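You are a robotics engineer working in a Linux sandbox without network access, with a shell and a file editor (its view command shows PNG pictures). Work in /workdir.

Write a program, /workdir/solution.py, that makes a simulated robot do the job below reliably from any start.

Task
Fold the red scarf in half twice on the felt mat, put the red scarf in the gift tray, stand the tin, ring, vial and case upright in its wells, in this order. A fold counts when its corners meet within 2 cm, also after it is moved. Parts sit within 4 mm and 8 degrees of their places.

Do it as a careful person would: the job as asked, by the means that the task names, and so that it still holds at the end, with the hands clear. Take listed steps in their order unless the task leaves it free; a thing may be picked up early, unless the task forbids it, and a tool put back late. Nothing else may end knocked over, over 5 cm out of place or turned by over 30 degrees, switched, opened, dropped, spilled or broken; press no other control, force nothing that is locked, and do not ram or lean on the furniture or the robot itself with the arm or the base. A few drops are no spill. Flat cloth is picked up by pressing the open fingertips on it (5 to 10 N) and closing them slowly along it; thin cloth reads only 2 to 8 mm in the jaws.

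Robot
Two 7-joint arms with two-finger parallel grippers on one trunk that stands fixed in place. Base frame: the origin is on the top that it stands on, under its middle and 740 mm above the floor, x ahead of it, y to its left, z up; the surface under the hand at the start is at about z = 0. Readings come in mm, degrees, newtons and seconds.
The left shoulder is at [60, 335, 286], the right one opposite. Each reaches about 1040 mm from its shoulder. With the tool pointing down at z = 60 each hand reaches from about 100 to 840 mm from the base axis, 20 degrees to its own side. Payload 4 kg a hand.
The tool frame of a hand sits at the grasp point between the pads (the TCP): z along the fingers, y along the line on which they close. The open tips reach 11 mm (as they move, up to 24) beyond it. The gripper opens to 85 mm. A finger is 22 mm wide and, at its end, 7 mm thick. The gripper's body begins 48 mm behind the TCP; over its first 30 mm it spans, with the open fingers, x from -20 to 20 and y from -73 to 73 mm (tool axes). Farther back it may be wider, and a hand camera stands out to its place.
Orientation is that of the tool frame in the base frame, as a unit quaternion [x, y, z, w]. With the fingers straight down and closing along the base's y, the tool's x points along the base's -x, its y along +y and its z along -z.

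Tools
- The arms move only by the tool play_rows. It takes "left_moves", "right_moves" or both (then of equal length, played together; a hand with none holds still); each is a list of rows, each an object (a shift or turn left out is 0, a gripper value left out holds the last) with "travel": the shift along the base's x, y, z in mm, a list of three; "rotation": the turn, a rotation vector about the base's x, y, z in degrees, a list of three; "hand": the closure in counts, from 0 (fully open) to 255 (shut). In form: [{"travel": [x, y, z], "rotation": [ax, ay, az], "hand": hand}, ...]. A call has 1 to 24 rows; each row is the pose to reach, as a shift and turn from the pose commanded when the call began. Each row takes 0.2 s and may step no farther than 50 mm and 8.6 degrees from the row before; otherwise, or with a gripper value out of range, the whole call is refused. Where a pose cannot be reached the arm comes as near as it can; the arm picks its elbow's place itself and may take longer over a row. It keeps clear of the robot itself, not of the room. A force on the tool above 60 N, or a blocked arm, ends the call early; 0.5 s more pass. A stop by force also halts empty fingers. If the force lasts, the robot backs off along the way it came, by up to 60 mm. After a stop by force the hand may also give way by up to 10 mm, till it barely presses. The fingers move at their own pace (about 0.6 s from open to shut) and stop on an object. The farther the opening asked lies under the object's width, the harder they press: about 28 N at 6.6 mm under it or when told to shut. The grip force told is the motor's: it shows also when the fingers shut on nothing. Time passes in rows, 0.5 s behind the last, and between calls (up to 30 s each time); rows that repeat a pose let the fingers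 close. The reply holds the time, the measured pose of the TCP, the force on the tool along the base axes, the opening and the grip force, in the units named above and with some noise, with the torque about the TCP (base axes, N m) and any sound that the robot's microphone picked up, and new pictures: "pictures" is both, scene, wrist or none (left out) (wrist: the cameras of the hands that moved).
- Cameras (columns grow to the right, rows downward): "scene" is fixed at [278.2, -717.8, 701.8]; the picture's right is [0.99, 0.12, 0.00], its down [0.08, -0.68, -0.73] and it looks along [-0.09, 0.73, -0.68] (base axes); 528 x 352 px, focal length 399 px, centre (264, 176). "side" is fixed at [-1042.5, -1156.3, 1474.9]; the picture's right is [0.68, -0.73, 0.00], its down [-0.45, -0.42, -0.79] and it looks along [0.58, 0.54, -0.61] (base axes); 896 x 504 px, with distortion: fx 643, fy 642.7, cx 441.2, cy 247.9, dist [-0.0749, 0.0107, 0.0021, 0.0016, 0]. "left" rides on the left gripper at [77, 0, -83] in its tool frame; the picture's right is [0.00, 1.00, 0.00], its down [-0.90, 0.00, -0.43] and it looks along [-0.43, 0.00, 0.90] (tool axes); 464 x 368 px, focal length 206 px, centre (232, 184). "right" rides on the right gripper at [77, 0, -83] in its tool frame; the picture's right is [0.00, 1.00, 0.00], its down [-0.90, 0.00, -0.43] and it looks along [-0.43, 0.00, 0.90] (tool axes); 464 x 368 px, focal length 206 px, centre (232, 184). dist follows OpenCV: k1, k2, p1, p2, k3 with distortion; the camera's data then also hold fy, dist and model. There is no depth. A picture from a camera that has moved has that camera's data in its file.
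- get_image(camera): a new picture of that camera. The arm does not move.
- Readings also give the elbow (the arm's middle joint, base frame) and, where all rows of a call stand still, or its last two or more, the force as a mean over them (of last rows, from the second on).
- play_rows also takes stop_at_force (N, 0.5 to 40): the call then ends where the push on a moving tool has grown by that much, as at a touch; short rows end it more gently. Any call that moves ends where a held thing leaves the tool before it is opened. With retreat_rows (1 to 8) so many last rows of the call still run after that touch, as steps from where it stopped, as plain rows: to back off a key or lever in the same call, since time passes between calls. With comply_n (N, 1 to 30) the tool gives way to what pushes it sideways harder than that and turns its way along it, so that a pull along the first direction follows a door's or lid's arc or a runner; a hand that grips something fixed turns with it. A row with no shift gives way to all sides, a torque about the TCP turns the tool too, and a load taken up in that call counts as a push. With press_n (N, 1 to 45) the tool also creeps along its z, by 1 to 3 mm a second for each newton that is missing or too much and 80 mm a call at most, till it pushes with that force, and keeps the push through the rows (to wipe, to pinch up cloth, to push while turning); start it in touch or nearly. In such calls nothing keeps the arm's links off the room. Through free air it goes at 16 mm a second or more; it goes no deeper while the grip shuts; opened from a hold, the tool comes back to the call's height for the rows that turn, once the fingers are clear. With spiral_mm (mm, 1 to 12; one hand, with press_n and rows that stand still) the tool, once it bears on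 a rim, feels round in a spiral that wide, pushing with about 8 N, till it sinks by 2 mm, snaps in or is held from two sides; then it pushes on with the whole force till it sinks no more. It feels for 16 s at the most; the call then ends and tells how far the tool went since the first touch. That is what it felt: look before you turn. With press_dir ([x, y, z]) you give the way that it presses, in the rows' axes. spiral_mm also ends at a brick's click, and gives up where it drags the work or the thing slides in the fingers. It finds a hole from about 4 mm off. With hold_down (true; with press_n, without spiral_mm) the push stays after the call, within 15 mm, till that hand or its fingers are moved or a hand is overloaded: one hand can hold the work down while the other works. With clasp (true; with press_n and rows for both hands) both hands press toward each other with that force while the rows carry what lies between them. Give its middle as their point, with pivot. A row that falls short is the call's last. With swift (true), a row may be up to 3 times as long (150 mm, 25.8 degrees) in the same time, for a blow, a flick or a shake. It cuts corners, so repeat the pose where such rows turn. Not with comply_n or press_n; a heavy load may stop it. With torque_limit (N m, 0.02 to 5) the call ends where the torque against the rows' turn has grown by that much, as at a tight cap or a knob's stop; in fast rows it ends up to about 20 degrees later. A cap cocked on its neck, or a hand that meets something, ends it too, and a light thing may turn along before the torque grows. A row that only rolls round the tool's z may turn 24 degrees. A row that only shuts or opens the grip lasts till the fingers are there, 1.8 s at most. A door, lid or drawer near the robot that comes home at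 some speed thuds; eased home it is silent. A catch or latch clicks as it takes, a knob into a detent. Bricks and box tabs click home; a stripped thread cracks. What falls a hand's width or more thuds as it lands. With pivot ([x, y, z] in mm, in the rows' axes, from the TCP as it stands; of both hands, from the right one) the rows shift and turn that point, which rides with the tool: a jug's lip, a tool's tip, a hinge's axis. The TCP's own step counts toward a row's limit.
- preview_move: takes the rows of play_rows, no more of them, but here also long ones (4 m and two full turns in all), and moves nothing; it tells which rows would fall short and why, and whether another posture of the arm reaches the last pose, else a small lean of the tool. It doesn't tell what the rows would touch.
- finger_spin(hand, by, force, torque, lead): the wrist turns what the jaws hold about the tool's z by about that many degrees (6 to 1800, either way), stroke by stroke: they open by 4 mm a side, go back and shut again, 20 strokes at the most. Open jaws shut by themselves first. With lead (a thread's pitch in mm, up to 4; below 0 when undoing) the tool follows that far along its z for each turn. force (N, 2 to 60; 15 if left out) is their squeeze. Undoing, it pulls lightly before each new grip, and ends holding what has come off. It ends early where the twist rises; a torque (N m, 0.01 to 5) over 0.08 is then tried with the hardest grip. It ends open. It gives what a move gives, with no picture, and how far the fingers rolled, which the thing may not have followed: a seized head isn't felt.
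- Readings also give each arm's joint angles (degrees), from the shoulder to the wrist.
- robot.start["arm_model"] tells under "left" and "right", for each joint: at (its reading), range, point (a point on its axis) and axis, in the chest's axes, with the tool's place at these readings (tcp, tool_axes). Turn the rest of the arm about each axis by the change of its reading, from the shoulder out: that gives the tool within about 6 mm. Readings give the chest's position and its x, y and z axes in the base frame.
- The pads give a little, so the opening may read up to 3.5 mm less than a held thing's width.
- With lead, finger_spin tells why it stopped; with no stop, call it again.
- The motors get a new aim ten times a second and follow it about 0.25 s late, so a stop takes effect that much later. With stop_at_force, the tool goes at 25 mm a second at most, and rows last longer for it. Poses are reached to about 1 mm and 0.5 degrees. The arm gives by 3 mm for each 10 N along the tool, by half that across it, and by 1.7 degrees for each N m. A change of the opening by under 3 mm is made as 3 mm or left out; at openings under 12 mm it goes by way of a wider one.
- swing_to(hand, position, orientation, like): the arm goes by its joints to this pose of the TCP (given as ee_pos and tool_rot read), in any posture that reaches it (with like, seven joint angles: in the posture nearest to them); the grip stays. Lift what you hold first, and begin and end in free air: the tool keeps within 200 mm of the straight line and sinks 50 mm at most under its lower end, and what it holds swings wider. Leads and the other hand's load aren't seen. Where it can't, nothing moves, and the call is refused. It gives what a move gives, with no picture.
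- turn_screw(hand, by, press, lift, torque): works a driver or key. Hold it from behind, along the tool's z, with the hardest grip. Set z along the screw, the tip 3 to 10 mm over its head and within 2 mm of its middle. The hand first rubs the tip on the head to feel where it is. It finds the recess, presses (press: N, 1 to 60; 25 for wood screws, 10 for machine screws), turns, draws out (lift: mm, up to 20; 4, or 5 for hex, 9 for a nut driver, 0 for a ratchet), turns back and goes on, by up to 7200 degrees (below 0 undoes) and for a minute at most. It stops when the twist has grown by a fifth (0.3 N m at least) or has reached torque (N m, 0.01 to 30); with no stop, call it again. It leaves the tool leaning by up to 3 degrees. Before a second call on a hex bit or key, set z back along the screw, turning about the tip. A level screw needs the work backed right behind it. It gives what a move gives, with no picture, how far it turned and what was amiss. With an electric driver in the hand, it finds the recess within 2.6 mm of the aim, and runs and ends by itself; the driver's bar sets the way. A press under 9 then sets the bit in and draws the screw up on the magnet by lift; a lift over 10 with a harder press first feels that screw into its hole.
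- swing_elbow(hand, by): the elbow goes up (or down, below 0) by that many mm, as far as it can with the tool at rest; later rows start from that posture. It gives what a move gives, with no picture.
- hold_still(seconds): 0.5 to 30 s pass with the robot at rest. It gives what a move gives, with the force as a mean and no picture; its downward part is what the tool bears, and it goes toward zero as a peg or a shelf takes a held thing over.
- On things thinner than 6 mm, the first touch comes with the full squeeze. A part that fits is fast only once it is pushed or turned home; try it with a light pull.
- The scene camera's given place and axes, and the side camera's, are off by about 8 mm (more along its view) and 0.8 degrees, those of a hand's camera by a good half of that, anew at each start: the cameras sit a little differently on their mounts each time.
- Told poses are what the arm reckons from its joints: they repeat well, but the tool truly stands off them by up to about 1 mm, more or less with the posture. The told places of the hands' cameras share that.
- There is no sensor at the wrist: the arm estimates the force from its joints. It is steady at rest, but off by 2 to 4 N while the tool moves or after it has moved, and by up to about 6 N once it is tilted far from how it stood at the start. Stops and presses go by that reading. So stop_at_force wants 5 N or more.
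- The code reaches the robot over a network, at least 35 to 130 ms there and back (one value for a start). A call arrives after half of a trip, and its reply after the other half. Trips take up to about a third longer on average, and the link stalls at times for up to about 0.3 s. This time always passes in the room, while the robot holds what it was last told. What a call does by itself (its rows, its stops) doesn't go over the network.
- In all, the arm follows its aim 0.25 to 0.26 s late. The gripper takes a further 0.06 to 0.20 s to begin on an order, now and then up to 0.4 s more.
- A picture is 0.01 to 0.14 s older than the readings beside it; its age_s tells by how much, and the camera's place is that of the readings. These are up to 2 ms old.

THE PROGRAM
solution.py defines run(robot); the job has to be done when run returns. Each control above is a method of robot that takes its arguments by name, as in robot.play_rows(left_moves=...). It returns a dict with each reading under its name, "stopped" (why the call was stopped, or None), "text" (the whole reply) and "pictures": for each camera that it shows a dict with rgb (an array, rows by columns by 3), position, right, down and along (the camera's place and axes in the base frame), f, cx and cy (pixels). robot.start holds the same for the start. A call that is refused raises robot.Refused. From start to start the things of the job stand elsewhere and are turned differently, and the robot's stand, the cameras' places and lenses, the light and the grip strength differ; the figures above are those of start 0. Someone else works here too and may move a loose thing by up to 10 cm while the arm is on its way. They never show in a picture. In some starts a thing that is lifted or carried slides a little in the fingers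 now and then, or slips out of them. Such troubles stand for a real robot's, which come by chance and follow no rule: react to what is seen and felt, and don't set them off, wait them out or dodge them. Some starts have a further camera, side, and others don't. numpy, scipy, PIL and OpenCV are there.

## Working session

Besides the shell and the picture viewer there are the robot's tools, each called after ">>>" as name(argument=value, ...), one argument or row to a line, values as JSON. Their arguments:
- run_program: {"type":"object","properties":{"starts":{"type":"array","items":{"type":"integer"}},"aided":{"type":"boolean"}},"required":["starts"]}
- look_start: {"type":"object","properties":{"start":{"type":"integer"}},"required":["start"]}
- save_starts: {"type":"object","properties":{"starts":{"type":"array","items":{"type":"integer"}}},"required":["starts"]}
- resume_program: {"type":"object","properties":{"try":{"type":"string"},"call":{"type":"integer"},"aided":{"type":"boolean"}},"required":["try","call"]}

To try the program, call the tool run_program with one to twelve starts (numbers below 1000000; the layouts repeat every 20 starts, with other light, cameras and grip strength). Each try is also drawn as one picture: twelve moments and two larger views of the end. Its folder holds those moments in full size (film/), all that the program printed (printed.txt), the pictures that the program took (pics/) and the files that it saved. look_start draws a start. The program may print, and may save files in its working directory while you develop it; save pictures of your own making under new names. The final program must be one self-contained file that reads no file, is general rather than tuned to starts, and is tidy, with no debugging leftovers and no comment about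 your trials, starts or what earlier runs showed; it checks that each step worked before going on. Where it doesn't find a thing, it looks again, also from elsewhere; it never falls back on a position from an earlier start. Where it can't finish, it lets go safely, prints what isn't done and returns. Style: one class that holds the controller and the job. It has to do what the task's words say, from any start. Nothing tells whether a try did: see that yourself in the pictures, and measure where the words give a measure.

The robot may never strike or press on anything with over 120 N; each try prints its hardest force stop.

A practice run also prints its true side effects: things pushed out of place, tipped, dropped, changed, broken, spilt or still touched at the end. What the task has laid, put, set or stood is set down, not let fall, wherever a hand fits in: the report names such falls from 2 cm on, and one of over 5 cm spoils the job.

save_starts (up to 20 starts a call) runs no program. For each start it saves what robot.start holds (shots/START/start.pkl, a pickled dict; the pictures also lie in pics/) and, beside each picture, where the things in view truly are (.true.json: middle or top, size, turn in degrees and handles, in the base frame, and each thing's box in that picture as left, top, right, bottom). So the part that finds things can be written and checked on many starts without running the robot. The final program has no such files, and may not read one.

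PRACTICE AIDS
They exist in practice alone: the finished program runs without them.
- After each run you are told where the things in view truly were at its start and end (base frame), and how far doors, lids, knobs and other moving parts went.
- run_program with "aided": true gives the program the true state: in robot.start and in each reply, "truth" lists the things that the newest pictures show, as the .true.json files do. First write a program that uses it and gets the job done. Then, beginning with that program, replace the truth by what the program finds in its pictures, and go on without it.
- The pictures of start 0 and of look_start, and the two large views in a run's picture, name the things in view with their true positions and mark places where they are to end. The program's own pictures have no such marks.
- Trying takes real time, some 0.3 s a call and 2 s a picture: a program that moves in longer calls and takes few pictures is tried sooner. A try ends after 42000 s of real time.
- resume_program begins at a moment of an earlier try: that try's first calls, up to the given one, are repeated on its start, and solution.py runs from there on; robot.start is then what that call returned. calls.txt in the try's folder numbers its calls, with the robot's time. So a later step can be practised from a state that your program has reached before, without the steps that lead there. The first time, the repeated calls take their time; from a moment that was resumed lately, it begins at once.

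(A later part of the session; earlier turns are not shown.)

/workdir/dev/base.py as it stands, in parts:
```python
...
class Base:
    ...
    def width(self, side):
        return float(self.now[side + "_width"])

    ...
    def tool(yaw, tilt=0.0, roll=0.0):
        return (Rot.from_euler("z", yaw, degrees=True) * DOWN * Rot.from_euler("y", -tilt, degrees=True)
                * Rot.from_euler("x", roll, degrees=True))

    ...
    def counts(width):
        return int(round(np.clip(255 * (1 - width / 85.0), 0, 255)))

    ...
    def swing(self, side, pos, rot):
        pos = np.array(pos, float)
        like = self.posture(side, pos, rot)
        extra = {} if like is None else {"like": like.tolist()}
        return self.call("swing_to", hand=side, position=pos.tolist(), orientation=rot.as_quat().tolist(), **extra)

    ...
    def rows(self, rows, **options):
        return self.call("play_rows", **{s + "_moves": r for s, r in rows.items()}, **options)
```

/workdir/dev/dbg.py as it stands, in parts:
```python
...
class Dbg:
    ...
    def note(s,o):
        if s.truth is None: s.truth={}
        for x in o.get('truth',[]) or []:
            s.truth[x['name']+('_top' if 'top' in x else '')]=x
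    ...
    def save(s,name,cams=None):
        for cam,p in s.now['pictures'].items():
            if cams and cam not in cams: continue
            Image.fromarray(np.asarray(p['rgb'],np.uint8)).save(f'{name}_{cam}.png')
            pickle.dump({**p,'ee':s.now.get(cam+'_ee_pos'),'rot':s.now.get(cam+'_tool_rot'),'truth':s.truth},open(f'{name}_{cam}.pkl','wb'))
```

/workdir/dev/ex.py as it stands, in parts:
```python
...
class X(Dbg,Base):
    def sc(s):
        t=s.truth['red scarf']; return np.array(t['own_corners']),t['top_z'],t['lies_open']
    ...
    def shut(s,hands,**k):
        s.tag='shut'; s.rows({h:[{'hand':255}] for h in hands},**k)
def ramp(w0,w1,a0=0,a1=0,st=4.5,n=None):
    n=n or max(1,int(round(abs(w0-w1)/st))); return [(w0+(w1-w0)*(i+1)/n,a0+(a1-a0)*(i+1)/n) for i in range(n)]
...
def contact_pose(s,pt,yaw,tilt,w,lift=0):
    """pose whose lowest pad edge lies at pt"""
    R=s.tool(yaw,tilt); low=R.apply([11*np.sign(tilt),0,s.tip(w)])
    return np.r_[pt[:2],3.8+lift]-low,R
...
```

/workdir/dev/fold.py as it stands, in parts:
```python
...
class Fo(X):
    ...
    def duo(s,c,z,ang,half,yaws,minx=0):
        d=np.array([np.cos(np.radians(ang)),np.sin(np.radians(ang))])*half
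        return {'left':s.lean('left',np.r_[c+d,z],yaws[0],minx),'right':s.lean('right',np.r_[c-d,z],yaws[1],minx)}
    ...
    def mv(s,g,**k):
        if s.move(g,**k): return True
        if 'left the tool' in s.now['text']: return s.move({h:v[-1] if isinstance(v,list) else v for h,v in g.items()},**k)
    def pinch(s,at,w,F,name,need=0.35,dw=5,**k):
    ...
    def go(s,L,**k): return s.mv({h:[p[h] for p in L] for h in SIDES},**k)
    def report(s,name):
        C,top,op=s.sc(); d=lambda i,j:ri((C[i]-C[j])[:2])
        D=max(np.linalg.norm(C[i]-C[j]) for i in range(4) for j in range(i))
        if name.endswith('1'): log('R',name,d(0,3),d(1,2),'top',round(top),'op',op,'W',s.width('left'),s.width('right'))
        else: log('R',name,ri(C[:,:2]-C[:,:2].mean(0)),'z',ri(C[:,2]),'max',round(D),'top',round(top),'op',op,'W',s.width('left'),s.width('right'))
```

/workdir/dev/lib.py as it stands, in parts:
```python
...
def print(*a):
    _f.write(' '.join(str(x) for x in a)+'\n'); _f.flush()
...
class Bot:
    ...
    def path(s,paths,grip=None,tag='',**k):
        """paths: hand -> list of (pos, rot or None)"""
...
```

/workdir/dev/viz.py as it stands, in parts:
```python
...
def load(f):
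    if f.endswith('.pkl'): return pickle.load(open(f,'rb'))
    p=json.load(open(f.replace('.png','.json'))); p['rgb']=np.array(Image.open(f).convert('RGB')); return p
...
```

```bash
cd /workdir && cat dev/dbg.py dev/ex.py dev/fold.py solution.py dev/viz.py
```

```text
import os,time,pickle,numpy as np
from PIL import Image
_f=open('log.txt','w')
def log(*a):
    _f.write(' '.join(str(x) for x in a)+'\n'); _f.flush()
START=int(os.getcwd().split('start')[-1].split('_')[0])
def ri(v): return str(np.round(np.array(v,float)).astype(int).tolist()).replace(' ','')
class Dbg:
    n=0; tag=''; truth=None
    def note(s,o):
        if s.truth is None: s.truth={}
        for x in o.get('truth',[]) or []:
            s.truth[x['name']+('_top' if 'top' in x else '')]=x
    def call(s,name,**k):
        t=time.time(); s.n+=1
        try: o=super().call(name,**k)
        except s.robot.Refused as e:
            log(f'[{s.n} {s.tag} {name}] REFUSED',e); raise
        line=f"[{s.n} {s.tag} {name.replace('play_rows','')}] r{time.time()-t:.0f} t={o.get('clock')}"
        if 'left_ee_pos' in o:
            for h in ('left','right'):
                if h+'_moves' in k or k.get('hand')==h: line+=f" {h[0]}{ri(o[h+'_ee_pos'])} F{ri(o[h+'_contact_force'])} w{o[h+'_width']} g{o[h+'_grip_force']:.0f} q{ri(o[h+'_joint angles'])}"
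        s.note(o)
        for x in o.get('truth',[]) or []:
            if x['name']=='red scarf': line+=f" S{ri(x['own_corners'])} top{x['top_z']:.0f} op{x['lies_open']}"
        extra=[l for l in o['text'].split('\n') if not l.startswith(('clock','left_','right_','chest','left joints allow','right joints allow','left mean','right mean'))]
        log(line,*extra)
        return o
    def save(s,name,cams=None):
        for cam,p in s.now['pictures'].items():
            if cams and cam not in cams: continue
            Image.fromarray(np.asarray(p['rgb'],np.uint8)).save(f'{name}_{cam}.png')
            pickle.dump({**p,'ee':s.now.get(cam+'_ee_pos'),'rot':s.now.get(cam+'_tool_rot'),'truth':s.truth},open(f'{name}_{cam}.pkl','wb'))
from base import *
from dbg import *
class X(Dbg,Base):
    def sc(s):
        t=s.truth['red scarf']; return np.array(t['own_corners']),t['top_z'],t['lies_open']
    def pair(s,c,z,ang,half,yaw,roll=0,tilt=0):
        d=np.array([np.cos(np.radians(ang)),np.sin(np.radians(ang))])*half
        return {'left':(np.r_[c+d,z],s.tool(yaw,-tilt,roll)),'right':(np.r_[c-d,z],s.tool(yaw,tilt,roll))}
    def seq(s,L,**k): return s.move({h:[p[h] for p in L] for h in SIDES},**k)
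    def touch(s,at,w,F,z=3):
        s.tag='down'; s.move({h:[(np.r_[p[:2],s.tip(w)+z+25],r),(np.r_[p[:2],s.tip(w)+z+3],r)] for h,(p,r) in at.items()},grip=w)
        s.tag='press'; s.rows({h:[{}]*4 for h in at},press_n=F,press_dir=[0,0,-1])
    def close(s,hands,prof,F):
        s.tag='close'; s.rows({h:[{'hand':s.counts(w),'rotation':[0,0,a]} for w,a in prof] for h in hands},press_n=F,press_dir=[0,0,-1])
    def shut(s,hands,**k):
        s.tag='shut'; s.rows({h:[{'hand':255}] for h in hands},**k)
def ramp(w0,w1,a0=0,a1=0,st=4.5,n=None):
    n=n or max(1,int(round(abs(w0-w1)/st))); return [(w0+(w1-w0)*(i+1)/n,a0+(a1-a0)*(i+1)/n) for i in range(n)]
def closeall(s,hands,st,F,end=8):
    for i in range(4):
        w=max(s.width(h) for h in hands)
        if w<end+4: break
        s.close(hands,ramp(w,end,st=st),F)
X.closeall=closeall
def edge(s,at,d,g,prof,F,pics='none'):
    """at: hand->(edge point xy, inward xy, yaw). prof: list of (w, roll); inner finger stays put"""
    def pose(h,w,roll):
        e,u,yaw=at[h]; u=np.r_[u,0]; R=Rot.from_rotvec(np.cross(UP,u)*np.radians(roll))
        inner=R.apply(u*w/2-UP*s.tip(w)); outer=R.apply(-u*w/2-UP*s.tip(w))
        p=np.r_[e,0]+u*d-inner; p[2]=3+max(1-inner[2],-outer[2])
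        return p,R*s.tool(yaw)
    w0,r0=d+g,prof[0][1]; P0={h:pose(h,w0,r0) for h in at}
    s.tag='down'; s.move({h:[(p+[0,0,30],r),(p+[0,0,3],r)] for h,(p,r) in P0.items()},grip=w0)
    s.tag='press'; s.rows({h:[{}]*4 for h in at},press_n=F,press_dir=[0,0,-1])
    s.tag='close'
    s.rows({h:[{'hand':s.counts(w),'travel':(pose(h,w,r)[0]-P0[h][0]).tolist(),'rotation':np.degrees((pose(h,w,r)[1]*P0[h][1].inv()).as_rotvec()).tolist()} for w,r in prof] for h in at},press_n=F,press_dir=[0,0,-1],pictures=pics)
X.edge=edge
def contact_pose(s,pt,yaw,tilt,w,lift=0):
    """pose whose lowest pad edge lies at pt"""
    R=s.tool(yaw,tilt); low=R.apply([11*np.sign(tilt),0,s.tip(w)])
    return np.r_[pt[:2],3.8+lift]-low,R
def slide(s,hands,w0,w1,F,st=4.0,**k):
    s.tag='slide'
    return s.rows({h:[{'hand':s.counts(x),'travel':(-s.ori(h).apply(UP)*(s.tip(x)-s.tip(w0))).tolist()} for x,_ in ramp(w0,w1,st=st)] for h in hands},press_n=F,press_dir=[0,0,-1],**k)
X.contact_pose=contact_pose; X.slide=slide
from ex import *
import re
class Fo(X):
    def lean(s,side,pos,yaw,minx=300):
        sh=s.chest+s.model[side]['point'][1]
        d=np.array([max(0,minx-pos[0]),0.0]) if minx else np.zeros(2)
        for i in range(60):
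            v=pos+np.r_[d,np.sqrt(309**2-d@d)]-sh
            if np.linalg.norm(v)<712: break
            d[1]-=np.sign(v[1])*3
        n=np.linalg.norm(d)
        return pos,Rot.from_rotvec(np.cross(UP,np.r_[d,0])/max(n,1e-9)*np.arcsin(n/309))*s.tool(yaw)
    def duo(s,c,z,ang,half,yaws,minx=0):
        d=np.array([np.cos(np.radians(ang)),np.sin(np.radians(ang))])*half
        return {'left':s.lean('left',np.r_[c+d,z],yaws[0],minx),'right':s.lean('right',np.r_[c-d,z],yaws[1],minx)}
    def pinch1(s,at,w,F,st=4.0,keep=0,z=0):
        hs=list(at)
        s.tag='down'; s.mv({h:[s.contact_pose(p,y,0,w,25+z),s.contact_pose(p,y,0,w,1+z)] for h,(p,y) in at.items()},grip=w)
        s.tag='press'; s.rows({h:[{}]*4 for h in hs},press_n=F,press_dir=[0,0,-1])
        for i in range(4):
            x=max(s.width(h) for h in hs)
            if x<14: break
            s.tag='slide'; s.rows({h:[{'hand':s.counts(v),'travel':[keep*(v-x)/2,0,s.tip(v)-s.tip(x)]} for v,_ in ramp(x,10 if F>12 else 7,st=st)] for h in hs},press_n=F,press_dir=[0,0,-1])
            if F>12: F=8; s.rows({h:[{}]*3 for h in hs},press_n=F,press_dir=[0,0,-1])
        top=s.sc()[1]
        s.shut(hs)
        return top
    def mv(s,g,**k):
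        if s.move(g,**k): return True
        if 'left the tool' in s.now['text']: return s.move({h:v[-1] if isinstance(v,list) else v for h,v in g.items()},**k)
    def pinch(s,at,w,F,name,need=0.35,dw=5,**k):
        hist={h:[] for h in at}; todo=list(at)
        for n in range(3):
            top=s.pinch1({h:at[h] for h in todo},w+(dw if n else 0),F,**k)
            for h in todo: hist[h].append((s.width(h),round(top)))
            todo=[h for h in at if s.width(h)<need]
            if not todo: break
            s.tag='up'; s.mv({h:s.pos(h)+[0,0,25] for h in todo})
            s.rows({h:[{'hand':s.counts(w+dw)}] for h in todo})
        log('P',name,'w',w,'F',F,hist)
        return not todo
    def go(s,L,**k): return s.mv({h:[p[h] for p in L] for h in SIDES},**k)
    def report(s,name):
        C,top,op=s.sc(); d=lambda i,j:ri((C[i]-C[j])[:2])
        D=max(np.linalg.norm(C[i]-C[j]) for i in range(4) for j in range(i))
        if name.endswith('1'): log('R',name,d(0,3),d(1,2),'top',round(top),'op',op,'W',s.width('left'),s.width('right'))
        else: log('R',name,ri(C[:,:2]-C[:,:2].mean(0)),'z',ri(C[:,2]),'max',round(D),'top',round(top),'op',op,'W',s.width('left'),s.width('right'))
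import sys; sys.path.insert(0,'/workdir/dev')
from fold import *
PATHS={'A':((0,225),(15,200),(165,55),(200,40),(230,36)),
 'B':((0,215),(45,170),(125,165),(280,50),(310,36)),
 'C':((0,215),(65,145),(145,140),(270,48),(300,36)),
 'D':((0,215),(20,190),(290,45),(310,36))}
def run(robot):
    b=Fo(robot); b.note(robot.start); k=START//20%12
    th=(0,6)[k%2]; sq=k//2%2; log('PAR',th,sq)
    c=np.array(b.truth['red scarf']['centre'][:2]); H=161
    for h,sg in (('left',1),('right',-1)): b.swing(h,np.r_[c+[0,sg*H],150],b.tool(270+th))
    at={'left':(c+[0,H],270+th),'right':(c-[0,H],270+th)}
    for grp in ([['left'],['right']] if sq else [SIDES]):
        if not b.pinch({h:at[h] for h in grp},33,42,'f1',dw=0): return
    H-=2; Y=(270,270); y=c[1]-55
    b.tag='lift'; b.go([b.duo(c,100,90,H,Y),b.duo(np.r_[c[0],y],235,90,H,Y)]); log('R hang',ri(b.sc()[0]))
    for n in range(6):
        sg=1 if n%2==0 else -1; name='BCADBC'[(n//2+k//4)%4]; x0=430-sg*165
        b.tag='to'; b.go([b.duo(np.r_[b.pos("left")[0]+sg*60,y],170,90,H,Y)]*(n>0)+[b.duo(np.r_[x0,y],235,90,H,Y,265)])
        b.rows({h:[{}]*4 for h in SIDES})
        b.tag='lay'; b.go([b.duo(np.r_[x0+sg*x,y],z,90,H,Y,265) for x,z in PATHS[name]],step=25)
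        C=b.sc()[0]; log('R',name,sg,'long0',ri(-sg*np.array([C[0,0]-C[3,0],C[1,0]-C[2,0]])),'side',ri([C[0,1]-C[3,1],C[1,1]-C[2,1]]),'W',b.width('left'),b.width('right'))
import numpy as np, cv2, pickle, json
from PIL import Image
def load(f):
    if f.endswith('.pkl'): return pickle.load(open(f,'rb'))
    p=json.load(open(f.replace('.png','.json'))); p['rgb']=np.array(Image.open(f).convert('RGB')); return p
def proj(p,P):
    d=np.asarray(P,float)-np.array(p['position']); z=d@np.array(p['along'])
    return np.stack([p['cx']+p['f']*(d@np.array(p['right']))/z,p['cy']+p['f']*(d@np.array(p['down']))/z],-1)
def ortho(p,x0,x1,y0,y1,z=3,s=2):
    # rows: x increasing downward, columns: y increasing to the right
    X,Y=np.meshgrid(np.arange(x0,x1,1/s),np.arange(y0,y1,1/s),indexing='ij')
    uv=proj(p,np.stack([X,Y,np.full_like(X,z)],-1)).astype(np.float32)
    return cv2.remap(np.asarray(p['rgb'],np.uint8),uv[...,0]-.5,uv[...,1]-.5,cv2.INTER_CUBIC)
```

View /workdir/start0/pics/000_scene.png

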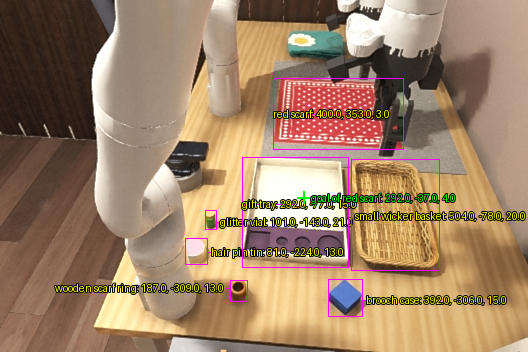

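```bash
cd /workdir && ls runs && ls runs/017_start*/ | head -60 && cat runs/017_start0/solution.py 2>/dev/null; python3 -c "
import json
d=json.load(open('shots/0/pics/000_scene.true.json')) if False else None
"; ls shots/0 shots/0/pics
```

```text
002_start14
003_start14
003_start19
004_start11
004_start13
004_start14
004_start24
004_start34
004_start4
005_start11
005_start13
005_start14
005_start24
005_start34
005_start4
006_start0
006_start1
006_start10
006_start17
006_start20
006_start21
006_start23
006_start25
006_start3
006_start5
006_start7
006_start8
007_start0
007_start1
007_start11
007_start12
007_start13
007_start14
007_start24
007_start31
007_start33
007_start34
007_start4
007_start9
008_start102
008_start122
008_start142
008_start162
008_start182
008_start2
008_start22
008_start42
008_start62
008_start82
009_start114
009_start134
009_start154
009_start174
009_start194
009_start214
009_start234
009_start254
009_start274
009_start54
009_start74
009_start94
010_start119
010_start139
010_start159
010_start179
010_start199
010_start219
010_start239
010_start259
010_start39
010_start59
010_start79
010_start99
011_start113
011_start133
011_start153
011_start173
011_start193
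011_start213
011_start233
011_start253
011_start273
011_start53
011_start73
011_start93
012_start100
012_start120
012_start140
012_start160
012_start180
012_start200
012_start220
012_start240
012_start260
012_start40
012_start60
012_start80
013_start100
013_start120
013_start140
013_start160
013_start180
013_start200
013_start220
013_start40
013_start60
013_start80
014_start240
014_start260
014_start280
014_start300
014_start320
014_start340
014_start360
014_start380
014_start400
014_start420
014_start440
014_start460
015_start480
015_start500
015_start520
015_start540
015_start560
015_start580
015_start600
015_start620
015_start640
015_start660
015_start680
015_start700
016_start0
016_start100
016_start120
016_start140
016_start160
016_start180
016_start20
016_start200
016_start220
016_start40
016_start60
016_start80
017_start0
017_start100
017_start120
017_start140
017_start162
017_start184
017_start20
017_start209
017_start232
017_start40
017_start60
017_start80
018_start0
018_start100
018_start120
018_start140
018_start160
018_start180
018_start20
018_start200
018_start220
018_start40
018_start60
018_start80
runs/017_start0/:
calls.txt
f1_left.pkl
f1_left.png
f1_right.pkl
f1_right.png
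f2_left.pkl
f2_left.png
f2_right.pkl
f2_right.png
f3_left.pkl
f3_left.png
f3_right.pkl
f3_right.png
film
film.png
log.txt
pics
printed.txt
solution.py

runs/017_start100/:
calls.txt
f1_left.pkl
f1_left.png
f1_right.pkl
f1_right.png
f2_left.pkl
f2_left.png
f2_right.pkl
f2_right.png
film
film.png
log.txt
pics
printed.txt
solution.py

runs/017_start120/:
calls.txt
f1_left.pkl
f1_left.png
f1_right.pkl
f1_right.png
f2_left.pkl
f2_left.png
f2_right.pkl
f2_right.png
f3_left.pkl
f3_left.png
f3_right.pkl
f3_right.png
film
film.png
log.txt
pics
printed.txt
solution.py

runs/017_start140/:
import sys; sys.path.insert(0,'/workdir/dev')
from fold import *
def run(robot):
    b=Fo(robot); b.note(robot.start); k=START//20%12
    th=(10,14)[k%2]; F=(12,30)[k//2%2]; w2,th2,F2=((33,12,25),(48,8,15),(68,3,9))[k%3]; log('PAR',th,F,w2,th2,F2)
    c=np.array(b.truth['red scarf']['centre'][:2]); H=161; bay=c+[-108,-390]
    for h,sg in (('left',1),('right',-1)): b.swing(h,np.r_[c+[0,sg*H],150],b.tool(270+th))
    if not b.pinch({'left':(c+[0,H],270+th),'right':(c-[0,H],270+th)},33,F,'f1'): return
    b.tag='lift'; b.go([b.duo(c,100,90,H-2,(270,270)),b.duo(c,235,90,H-2,(270,270))]); b.report('lift1')
    xm=c[0]+40; ye=max(c[1]-45,140); c0=np.array([xm,ye-230]); H-=2
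    b.tag='turn'; b.go([b.duo(c+(c0-c)*f,235,90-90*f,H,(270-90*f,)*2) for f in np.arange(1,13)/12],step=35)
    b.tag='lay'; b.go([b.duo(c0+[0,y],z,0,H,(180,180)) for y,z in ((15,200),(165,55),(200,40),(230,36))],step=25); b.report('lay1')
    b.tag='open'; b.rows({h:[{'hand':b.counts(22)}] for h in SIDES})
    b.tag='sweep'; b.go([b.duo(c0+[0,y],z,0,H,(180,180)) for y,z in ((255,40),(260,90),(200,160))]); b.report('fold1')
    C=b.sc()[0]; x2=C[:,0].mean(); yo=max((C[0,1]+C[1,1])/2,(C[2,1]+C[3,1])/2)+17; yc=ye-12
    m=np.array([x2,(yo+yc)/2]); h2=(yc-yo)/2; Y=(270,90); log('h2',h2)
    b.tag='swing2'; b.go([{'left':(np.r_[x2+100,yc+40,200],b.tool(225)),'right':(np.r_[x2-100,yo-40,200],b.tool(135))},b.duo(m,200,90,h2+20,Y)],pictures='wrist'); b.save('f1')
    if not b.pinch({'left':(m+[0,h2],270+th2),'right':(m-[0,h2],90+th2)},w2,F2,'f2',z=3): return
    m0=m+[-140,0]
    b.tag='lift'; b.go([b.duo(m,100,90,h2,Y),b.duo(m,235,90,h2,Y)]); b.report('lift2'); b.go([b.duo(m0,235,90,h2,Y)])
    b.tag='lay2'; b.go([b.duo(m0+[x,0],z,90,h2,Y) for x,z in ((15,200),(165,55),(200,42),(230,38))],step=25); b.report('lay2')
    b.tag='open'; b.rows({h:[{'hand':b.counts(26)}] for h in SIDES}); e=m0+[230,0]
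    b.tag='up'; b.go([b.duo(e+[5,0],90,90,h2,Y),b.duo(e+[-70,0],200,90,h2+20,Y)],pictures='wrist'); b.save('f2'); b.report('fold2')
    p=e+[5,0]
    if not b.pinch({'left':(p+[0,h2],270),'right':(p-[0,h2],90)},55,8,'f3',keep=1,z=4): return
    p=np.r_[b.pos('left')[0],p[1]]; b.report('pinch3')
    b.tag='lift3'; b.go([b.duo(p+[-20,0],70,90,h2,Y),b.duo(p+[-130,0],200,90,h2,Y),b.duo(p+[-130,0],260,90,h2,Y)],step=30); b.report('lift3')
    q=bay+[-85,0]; p=p+[-130,0]
    b.tag='carry'; b.go([b.duo(p+(q-p)*f,260,90,h2,Y,300) for f in np.arange(1,7)/6],step=30)
    b.tag='lay3'; b.go([b.duo(q+[x,0],z,90,h2,Y,300) for x,z in ((0,195),(40,150),(80,110),(130,60),(155,44),(175,40))],step=20); b.report('lay3')
    b.tag='open'; b.rows({h:[{'hand':b.counts(18)}] for h in SIDES})
    b.tag='up'; b.go([b.duo(q+[175,0],100,90,h2,Y,300),b.duo(q+[100,0],220,90,h2+20,Y,300)],pictures='wrist'); b.save('f3'); b.report('tray'); log('R corners-bay',ri(b.sc()[0][:,:2].mean(0)-bay))
shots/0:
pics
start.pkl

shots/0/pics:
000_left.json
000_left.png
000_left.true.json
000_right.json
000_right.png
000_right.true.json
000_scene.json
000_scene.png
000_scene.true.json
000_side.json
000_side.png
000_side.true.json
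```

```bash
cd /workdir && python3 -c "
import pickle
for f in ['f1','f2']:
    p=pickle.load(open(f'runs/017_start0/{f}_left.pkl','rb')); print(p['truth']['red scarf'])
print({k:v for k,v in p['truth'].items() if 'tray' in k or 'goal' in k or 'well' in k})
"; cat sheet.py lg.py; python3 sheet.py /tmp/s.png 4 0.8 runs/017_start{0,120}/f1_{left,right}.png runs/017_start{0,120}/f2_{left,right}.png
```

```text
{'name': 'red scarf', 'centre': [438.0, 248.0, 4.0], 'corners': [[259.0, 315.0, 9.0], [249.0, 172.0, 3.0], [624.0, 166.0, 3.0], [615.0, 315.0, 10.0]], 'top_z': 10.0, 'own_corners': [[624.0, 166.0, 3.0], [264.0, 169.0, 3.0], [249.0, 172.0, 3.0], [609.0, 162.0, 3.0]], 'lies_open': 0.45}
{'name': 'red scarf', 'centre': [461.0, 284.0, 12.0], 'corners': [[393.0, 396.0, 23.0], [390.0, 174.0, 3.0], [533.0, 167.0, 11.0], [530.0, 311.0, 9.0]], 'top_z': 39.0, 'own_corners': [[381.0, 313.0, 39.0], [393.0, 396.0, 23.0], [390.0, 174.0, 3.0], [391.0, 181.0, 3.0]], 'lies_open': 0.24}
{'gift tray_top': {'name': 'gift tray', 'top': [292.0, -37.0, 4.0], 'size': [214.0, 212.0], 'yaw': 90.0}, 'gift tray': {'name': 'gift tray', 'centre': [292.0, -77.0, 15.0], 'size': [300.0, 218.0, 30.0], 'yaw': -90.0, 'tilt': 0, 'foot_top_z': [0.0, 30.0]}}
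import sys
from PIL import Image, ImageDraw
# usage: sheet.py out cols scale files...
out,cols,sc=sys.argv[1],int(sys.argv[2]),float(sys.argv[3]); fs=sys.argv[4:]
ims=[Image.open(f).convert('RGB') for f in fs]
ims=[i.resize((int(i.width*sc),int(i.height*sc)),Image.LANCZOS) for i in ims]
w=max(i.width for i in ims);h=max(i.height for i in ims)
W=Image.new('RGB',(w*cols,h*((len(ims)+cols-1)//cols)))
for k,(i,f) in enumerate(zip(ims,fs)):
    ImageDraw.Draw(i).text((3,3),f.split('/')[-1],fill=(255,255,0))
    W.paste(i,(w*(k%cols),h*(k//cols)))
W.save(out)
import sys,re,glob
run=sys.argv[1]; pat=sys.argv[2] if len(sys.argv)>2 else '.'; only=sys.argv[3:] 
for f in sorted(glob.glob(f'runs/{run}_start*/log.txt'),key=lambda f:int(f.split('start')[1].split('/')[0])):
    st=f.split('start')[1].split('/')[0]
    if only and st not in only: continue
    print('==',st)
    for l in open(f):
        if re.search(pat,l): print(re.sub(r' r\d+ t=[\d.]+','',re.sub(r' q\[[^\]]*\]','',l.rstrip()))[:330])
```

View /tmp/s.png

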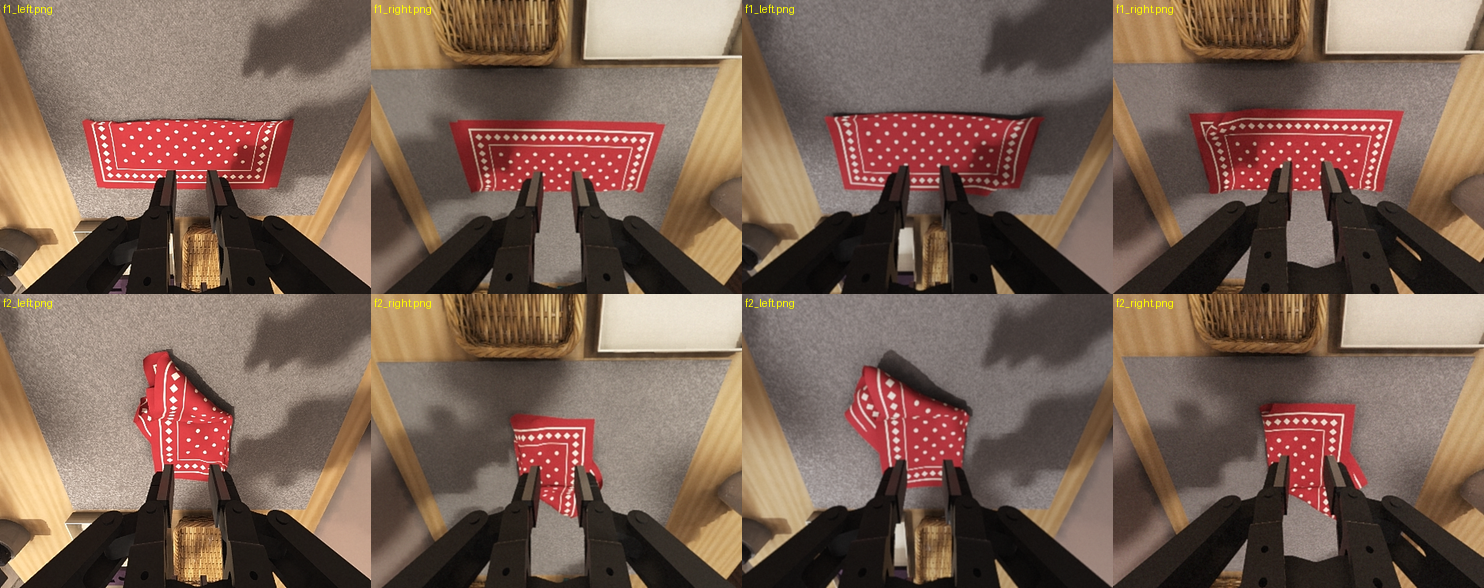

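```bash
cd /workdir && cat >> dev/fold.py <<'EOF'
def fold1(b,th=5,F=42,w=33):
    c=np.array(b.truth['red scarf']['centre'][:2]); H=161
    for h,sg in (('left',1),('right',-1)): b.swing(h,np.r_[c+[0,sg*H],150],b.tool(270+th))
    if not b.pinch({'left':(c+[0,H],270+th),'right':(c-[0,H],270+th)},w,F,'f1',dw=0,need=1.0): return
    H-=2
    b.tag='lift'; b.go([b.duo(c,100,90,H,(270,270)),b.duo(c,230,90,H,(270,270))])
    xm=c[0]+40; ye=max(c[1]-15,150); c0=np.array([xm,ye-280])
    b.tag='turn'; b.go([b.duo(c+(c0-c)*f,230,90-90*f,H,(270-90*f,)*2) for f in np.arange(1,13)/12],step=35)
    b.tag='lay'; b.go([b.duo(c0+[0,y],z,0,H,(180,180)) for y,z in ((20,215),(35,190),(255,48),(280,36))],step=25); b.report('lay1')
    b.tag='open'; b.rows({h:[{'hand':b.counts(22)}] for h in SIDES})
    b.tag='sweep'; b.go([b.duo(c0+[0,y],z,0,H,(180,180)) for y,z in ((290,45),(290,90),(200,160))]); b.report('fold1')
    C=b.sc()[0]; O=np.array(b.truth['red scarf']['corners']); log('R outline',ri(O[:,1]-ye))
    x2=C[:,0].mean(); yo=max((C[0,1]+C[1,1])/2,(C[2,1]+C[3,1])/2); yc=np.sort(O[:,1])[2:].mean()
    return x2,yo,yc
EOF
cat > solution.py <<'EOF'
import sys; sys.path.insert(0,'/workdir/dev')
from fold import *
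def close(b,hs,F):
    for i in range(4):
        x=max(b.width(h) for h in hs)
        if x<14: break
        b.tag='slide'; b.rows({h:[{'hand':b.counts(v),'travel':[0,0,b.tip(v)-b.tip(x)]} for v,_ in ramp(x,10 if F>12 else 7,st=4)] for h in hs},press_n=F,press_dir=[0,0,-1])
        if F>12: F=8; b.rows({h:[{}]*3 for h in hs},press_n=F,press_dir=[0,0,-1])
    b.shut(hs)
def run(robot):
    b=Fo(robot); b.note(robot.start); k=START//20%12
    th=(3,6)[k//6]; lift=(30,60,90)[k%3]; w2,F2=((36,20),(55,9))[k//3%2]; log('PAR',th,lift,w2,F2)
    r=fold1(b,th)
    if r is None: return
    x2,yo,yc=r; yo+=21; yc-=20
    m=np.array([x2,(yo+yc)/2]); h2=(yc-yo)/2; Y=(270,90); log('h2',h2)
    b.tag='swing2'; b.go([{'left':(np.r_[x2+100,yc+40,200],b.tool(225)),'right':(np.r_[x2-100,yo-40,200],b.tool(135))},b.duo(m,200,90,h2+20,Y)],pictures='wrist'); b.save('f1')
    if not b.pinch({'left':(m+[0,h2],270)},45,15,'f2a',z=3,need=1.0): return
    b.report('a2')
    p=m-[0,h2]
    b.tag='down'; b.mv({'right':[b.contact_pose(p,90,0,w2,40),b.contact_pose(p,90,0,w2,4)]},grip=w2)
    b.tag='press'; b.rows({'right':[{}]*4},press_n=F2,press_dir=[0,0,-1],hold_down=True)
    D=2*h2-22; dy=D-np.sqrt(D*D-lift**2)
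    b.tag='seed'; b.mv({'left':b.pos('left')+[0,-dy*0.8,lift]},step=15,pictures='wrist'); b.save('seed'); b.report('seed2')
    close(b,['right'],F2); b.report('b2')
    b.tag='lift'; b.go([b.duo(m,120,90,h2,Y),b.duo(m,230,90,h2,Y)]); b.report('lift2')
    m0=m+[-170,0]; b.go([b.duo(m0,230,90,h2,Y)])
    b.tag='lay2'; b.go([b.duo(m0+[x,0],z,90,h2,Y) for x,z in ((20,215),(35,190),(255,52),(280,40))],step=25); b.report('lay2')
    b.tag='open'; b.rows({h:[{'hand':b.counts(26)}] for h in SIDES}); e=m0+[280,0]
    b.tag='up'; b.go([b.duo(e+[5,0],90,90,h2,Y),b.duo(e+[-70,0],200,90,h2+20,Y)],pictures='wrist'); b.save('f2'); b.report('fold2')
EOF
```

```text
(no output)
```

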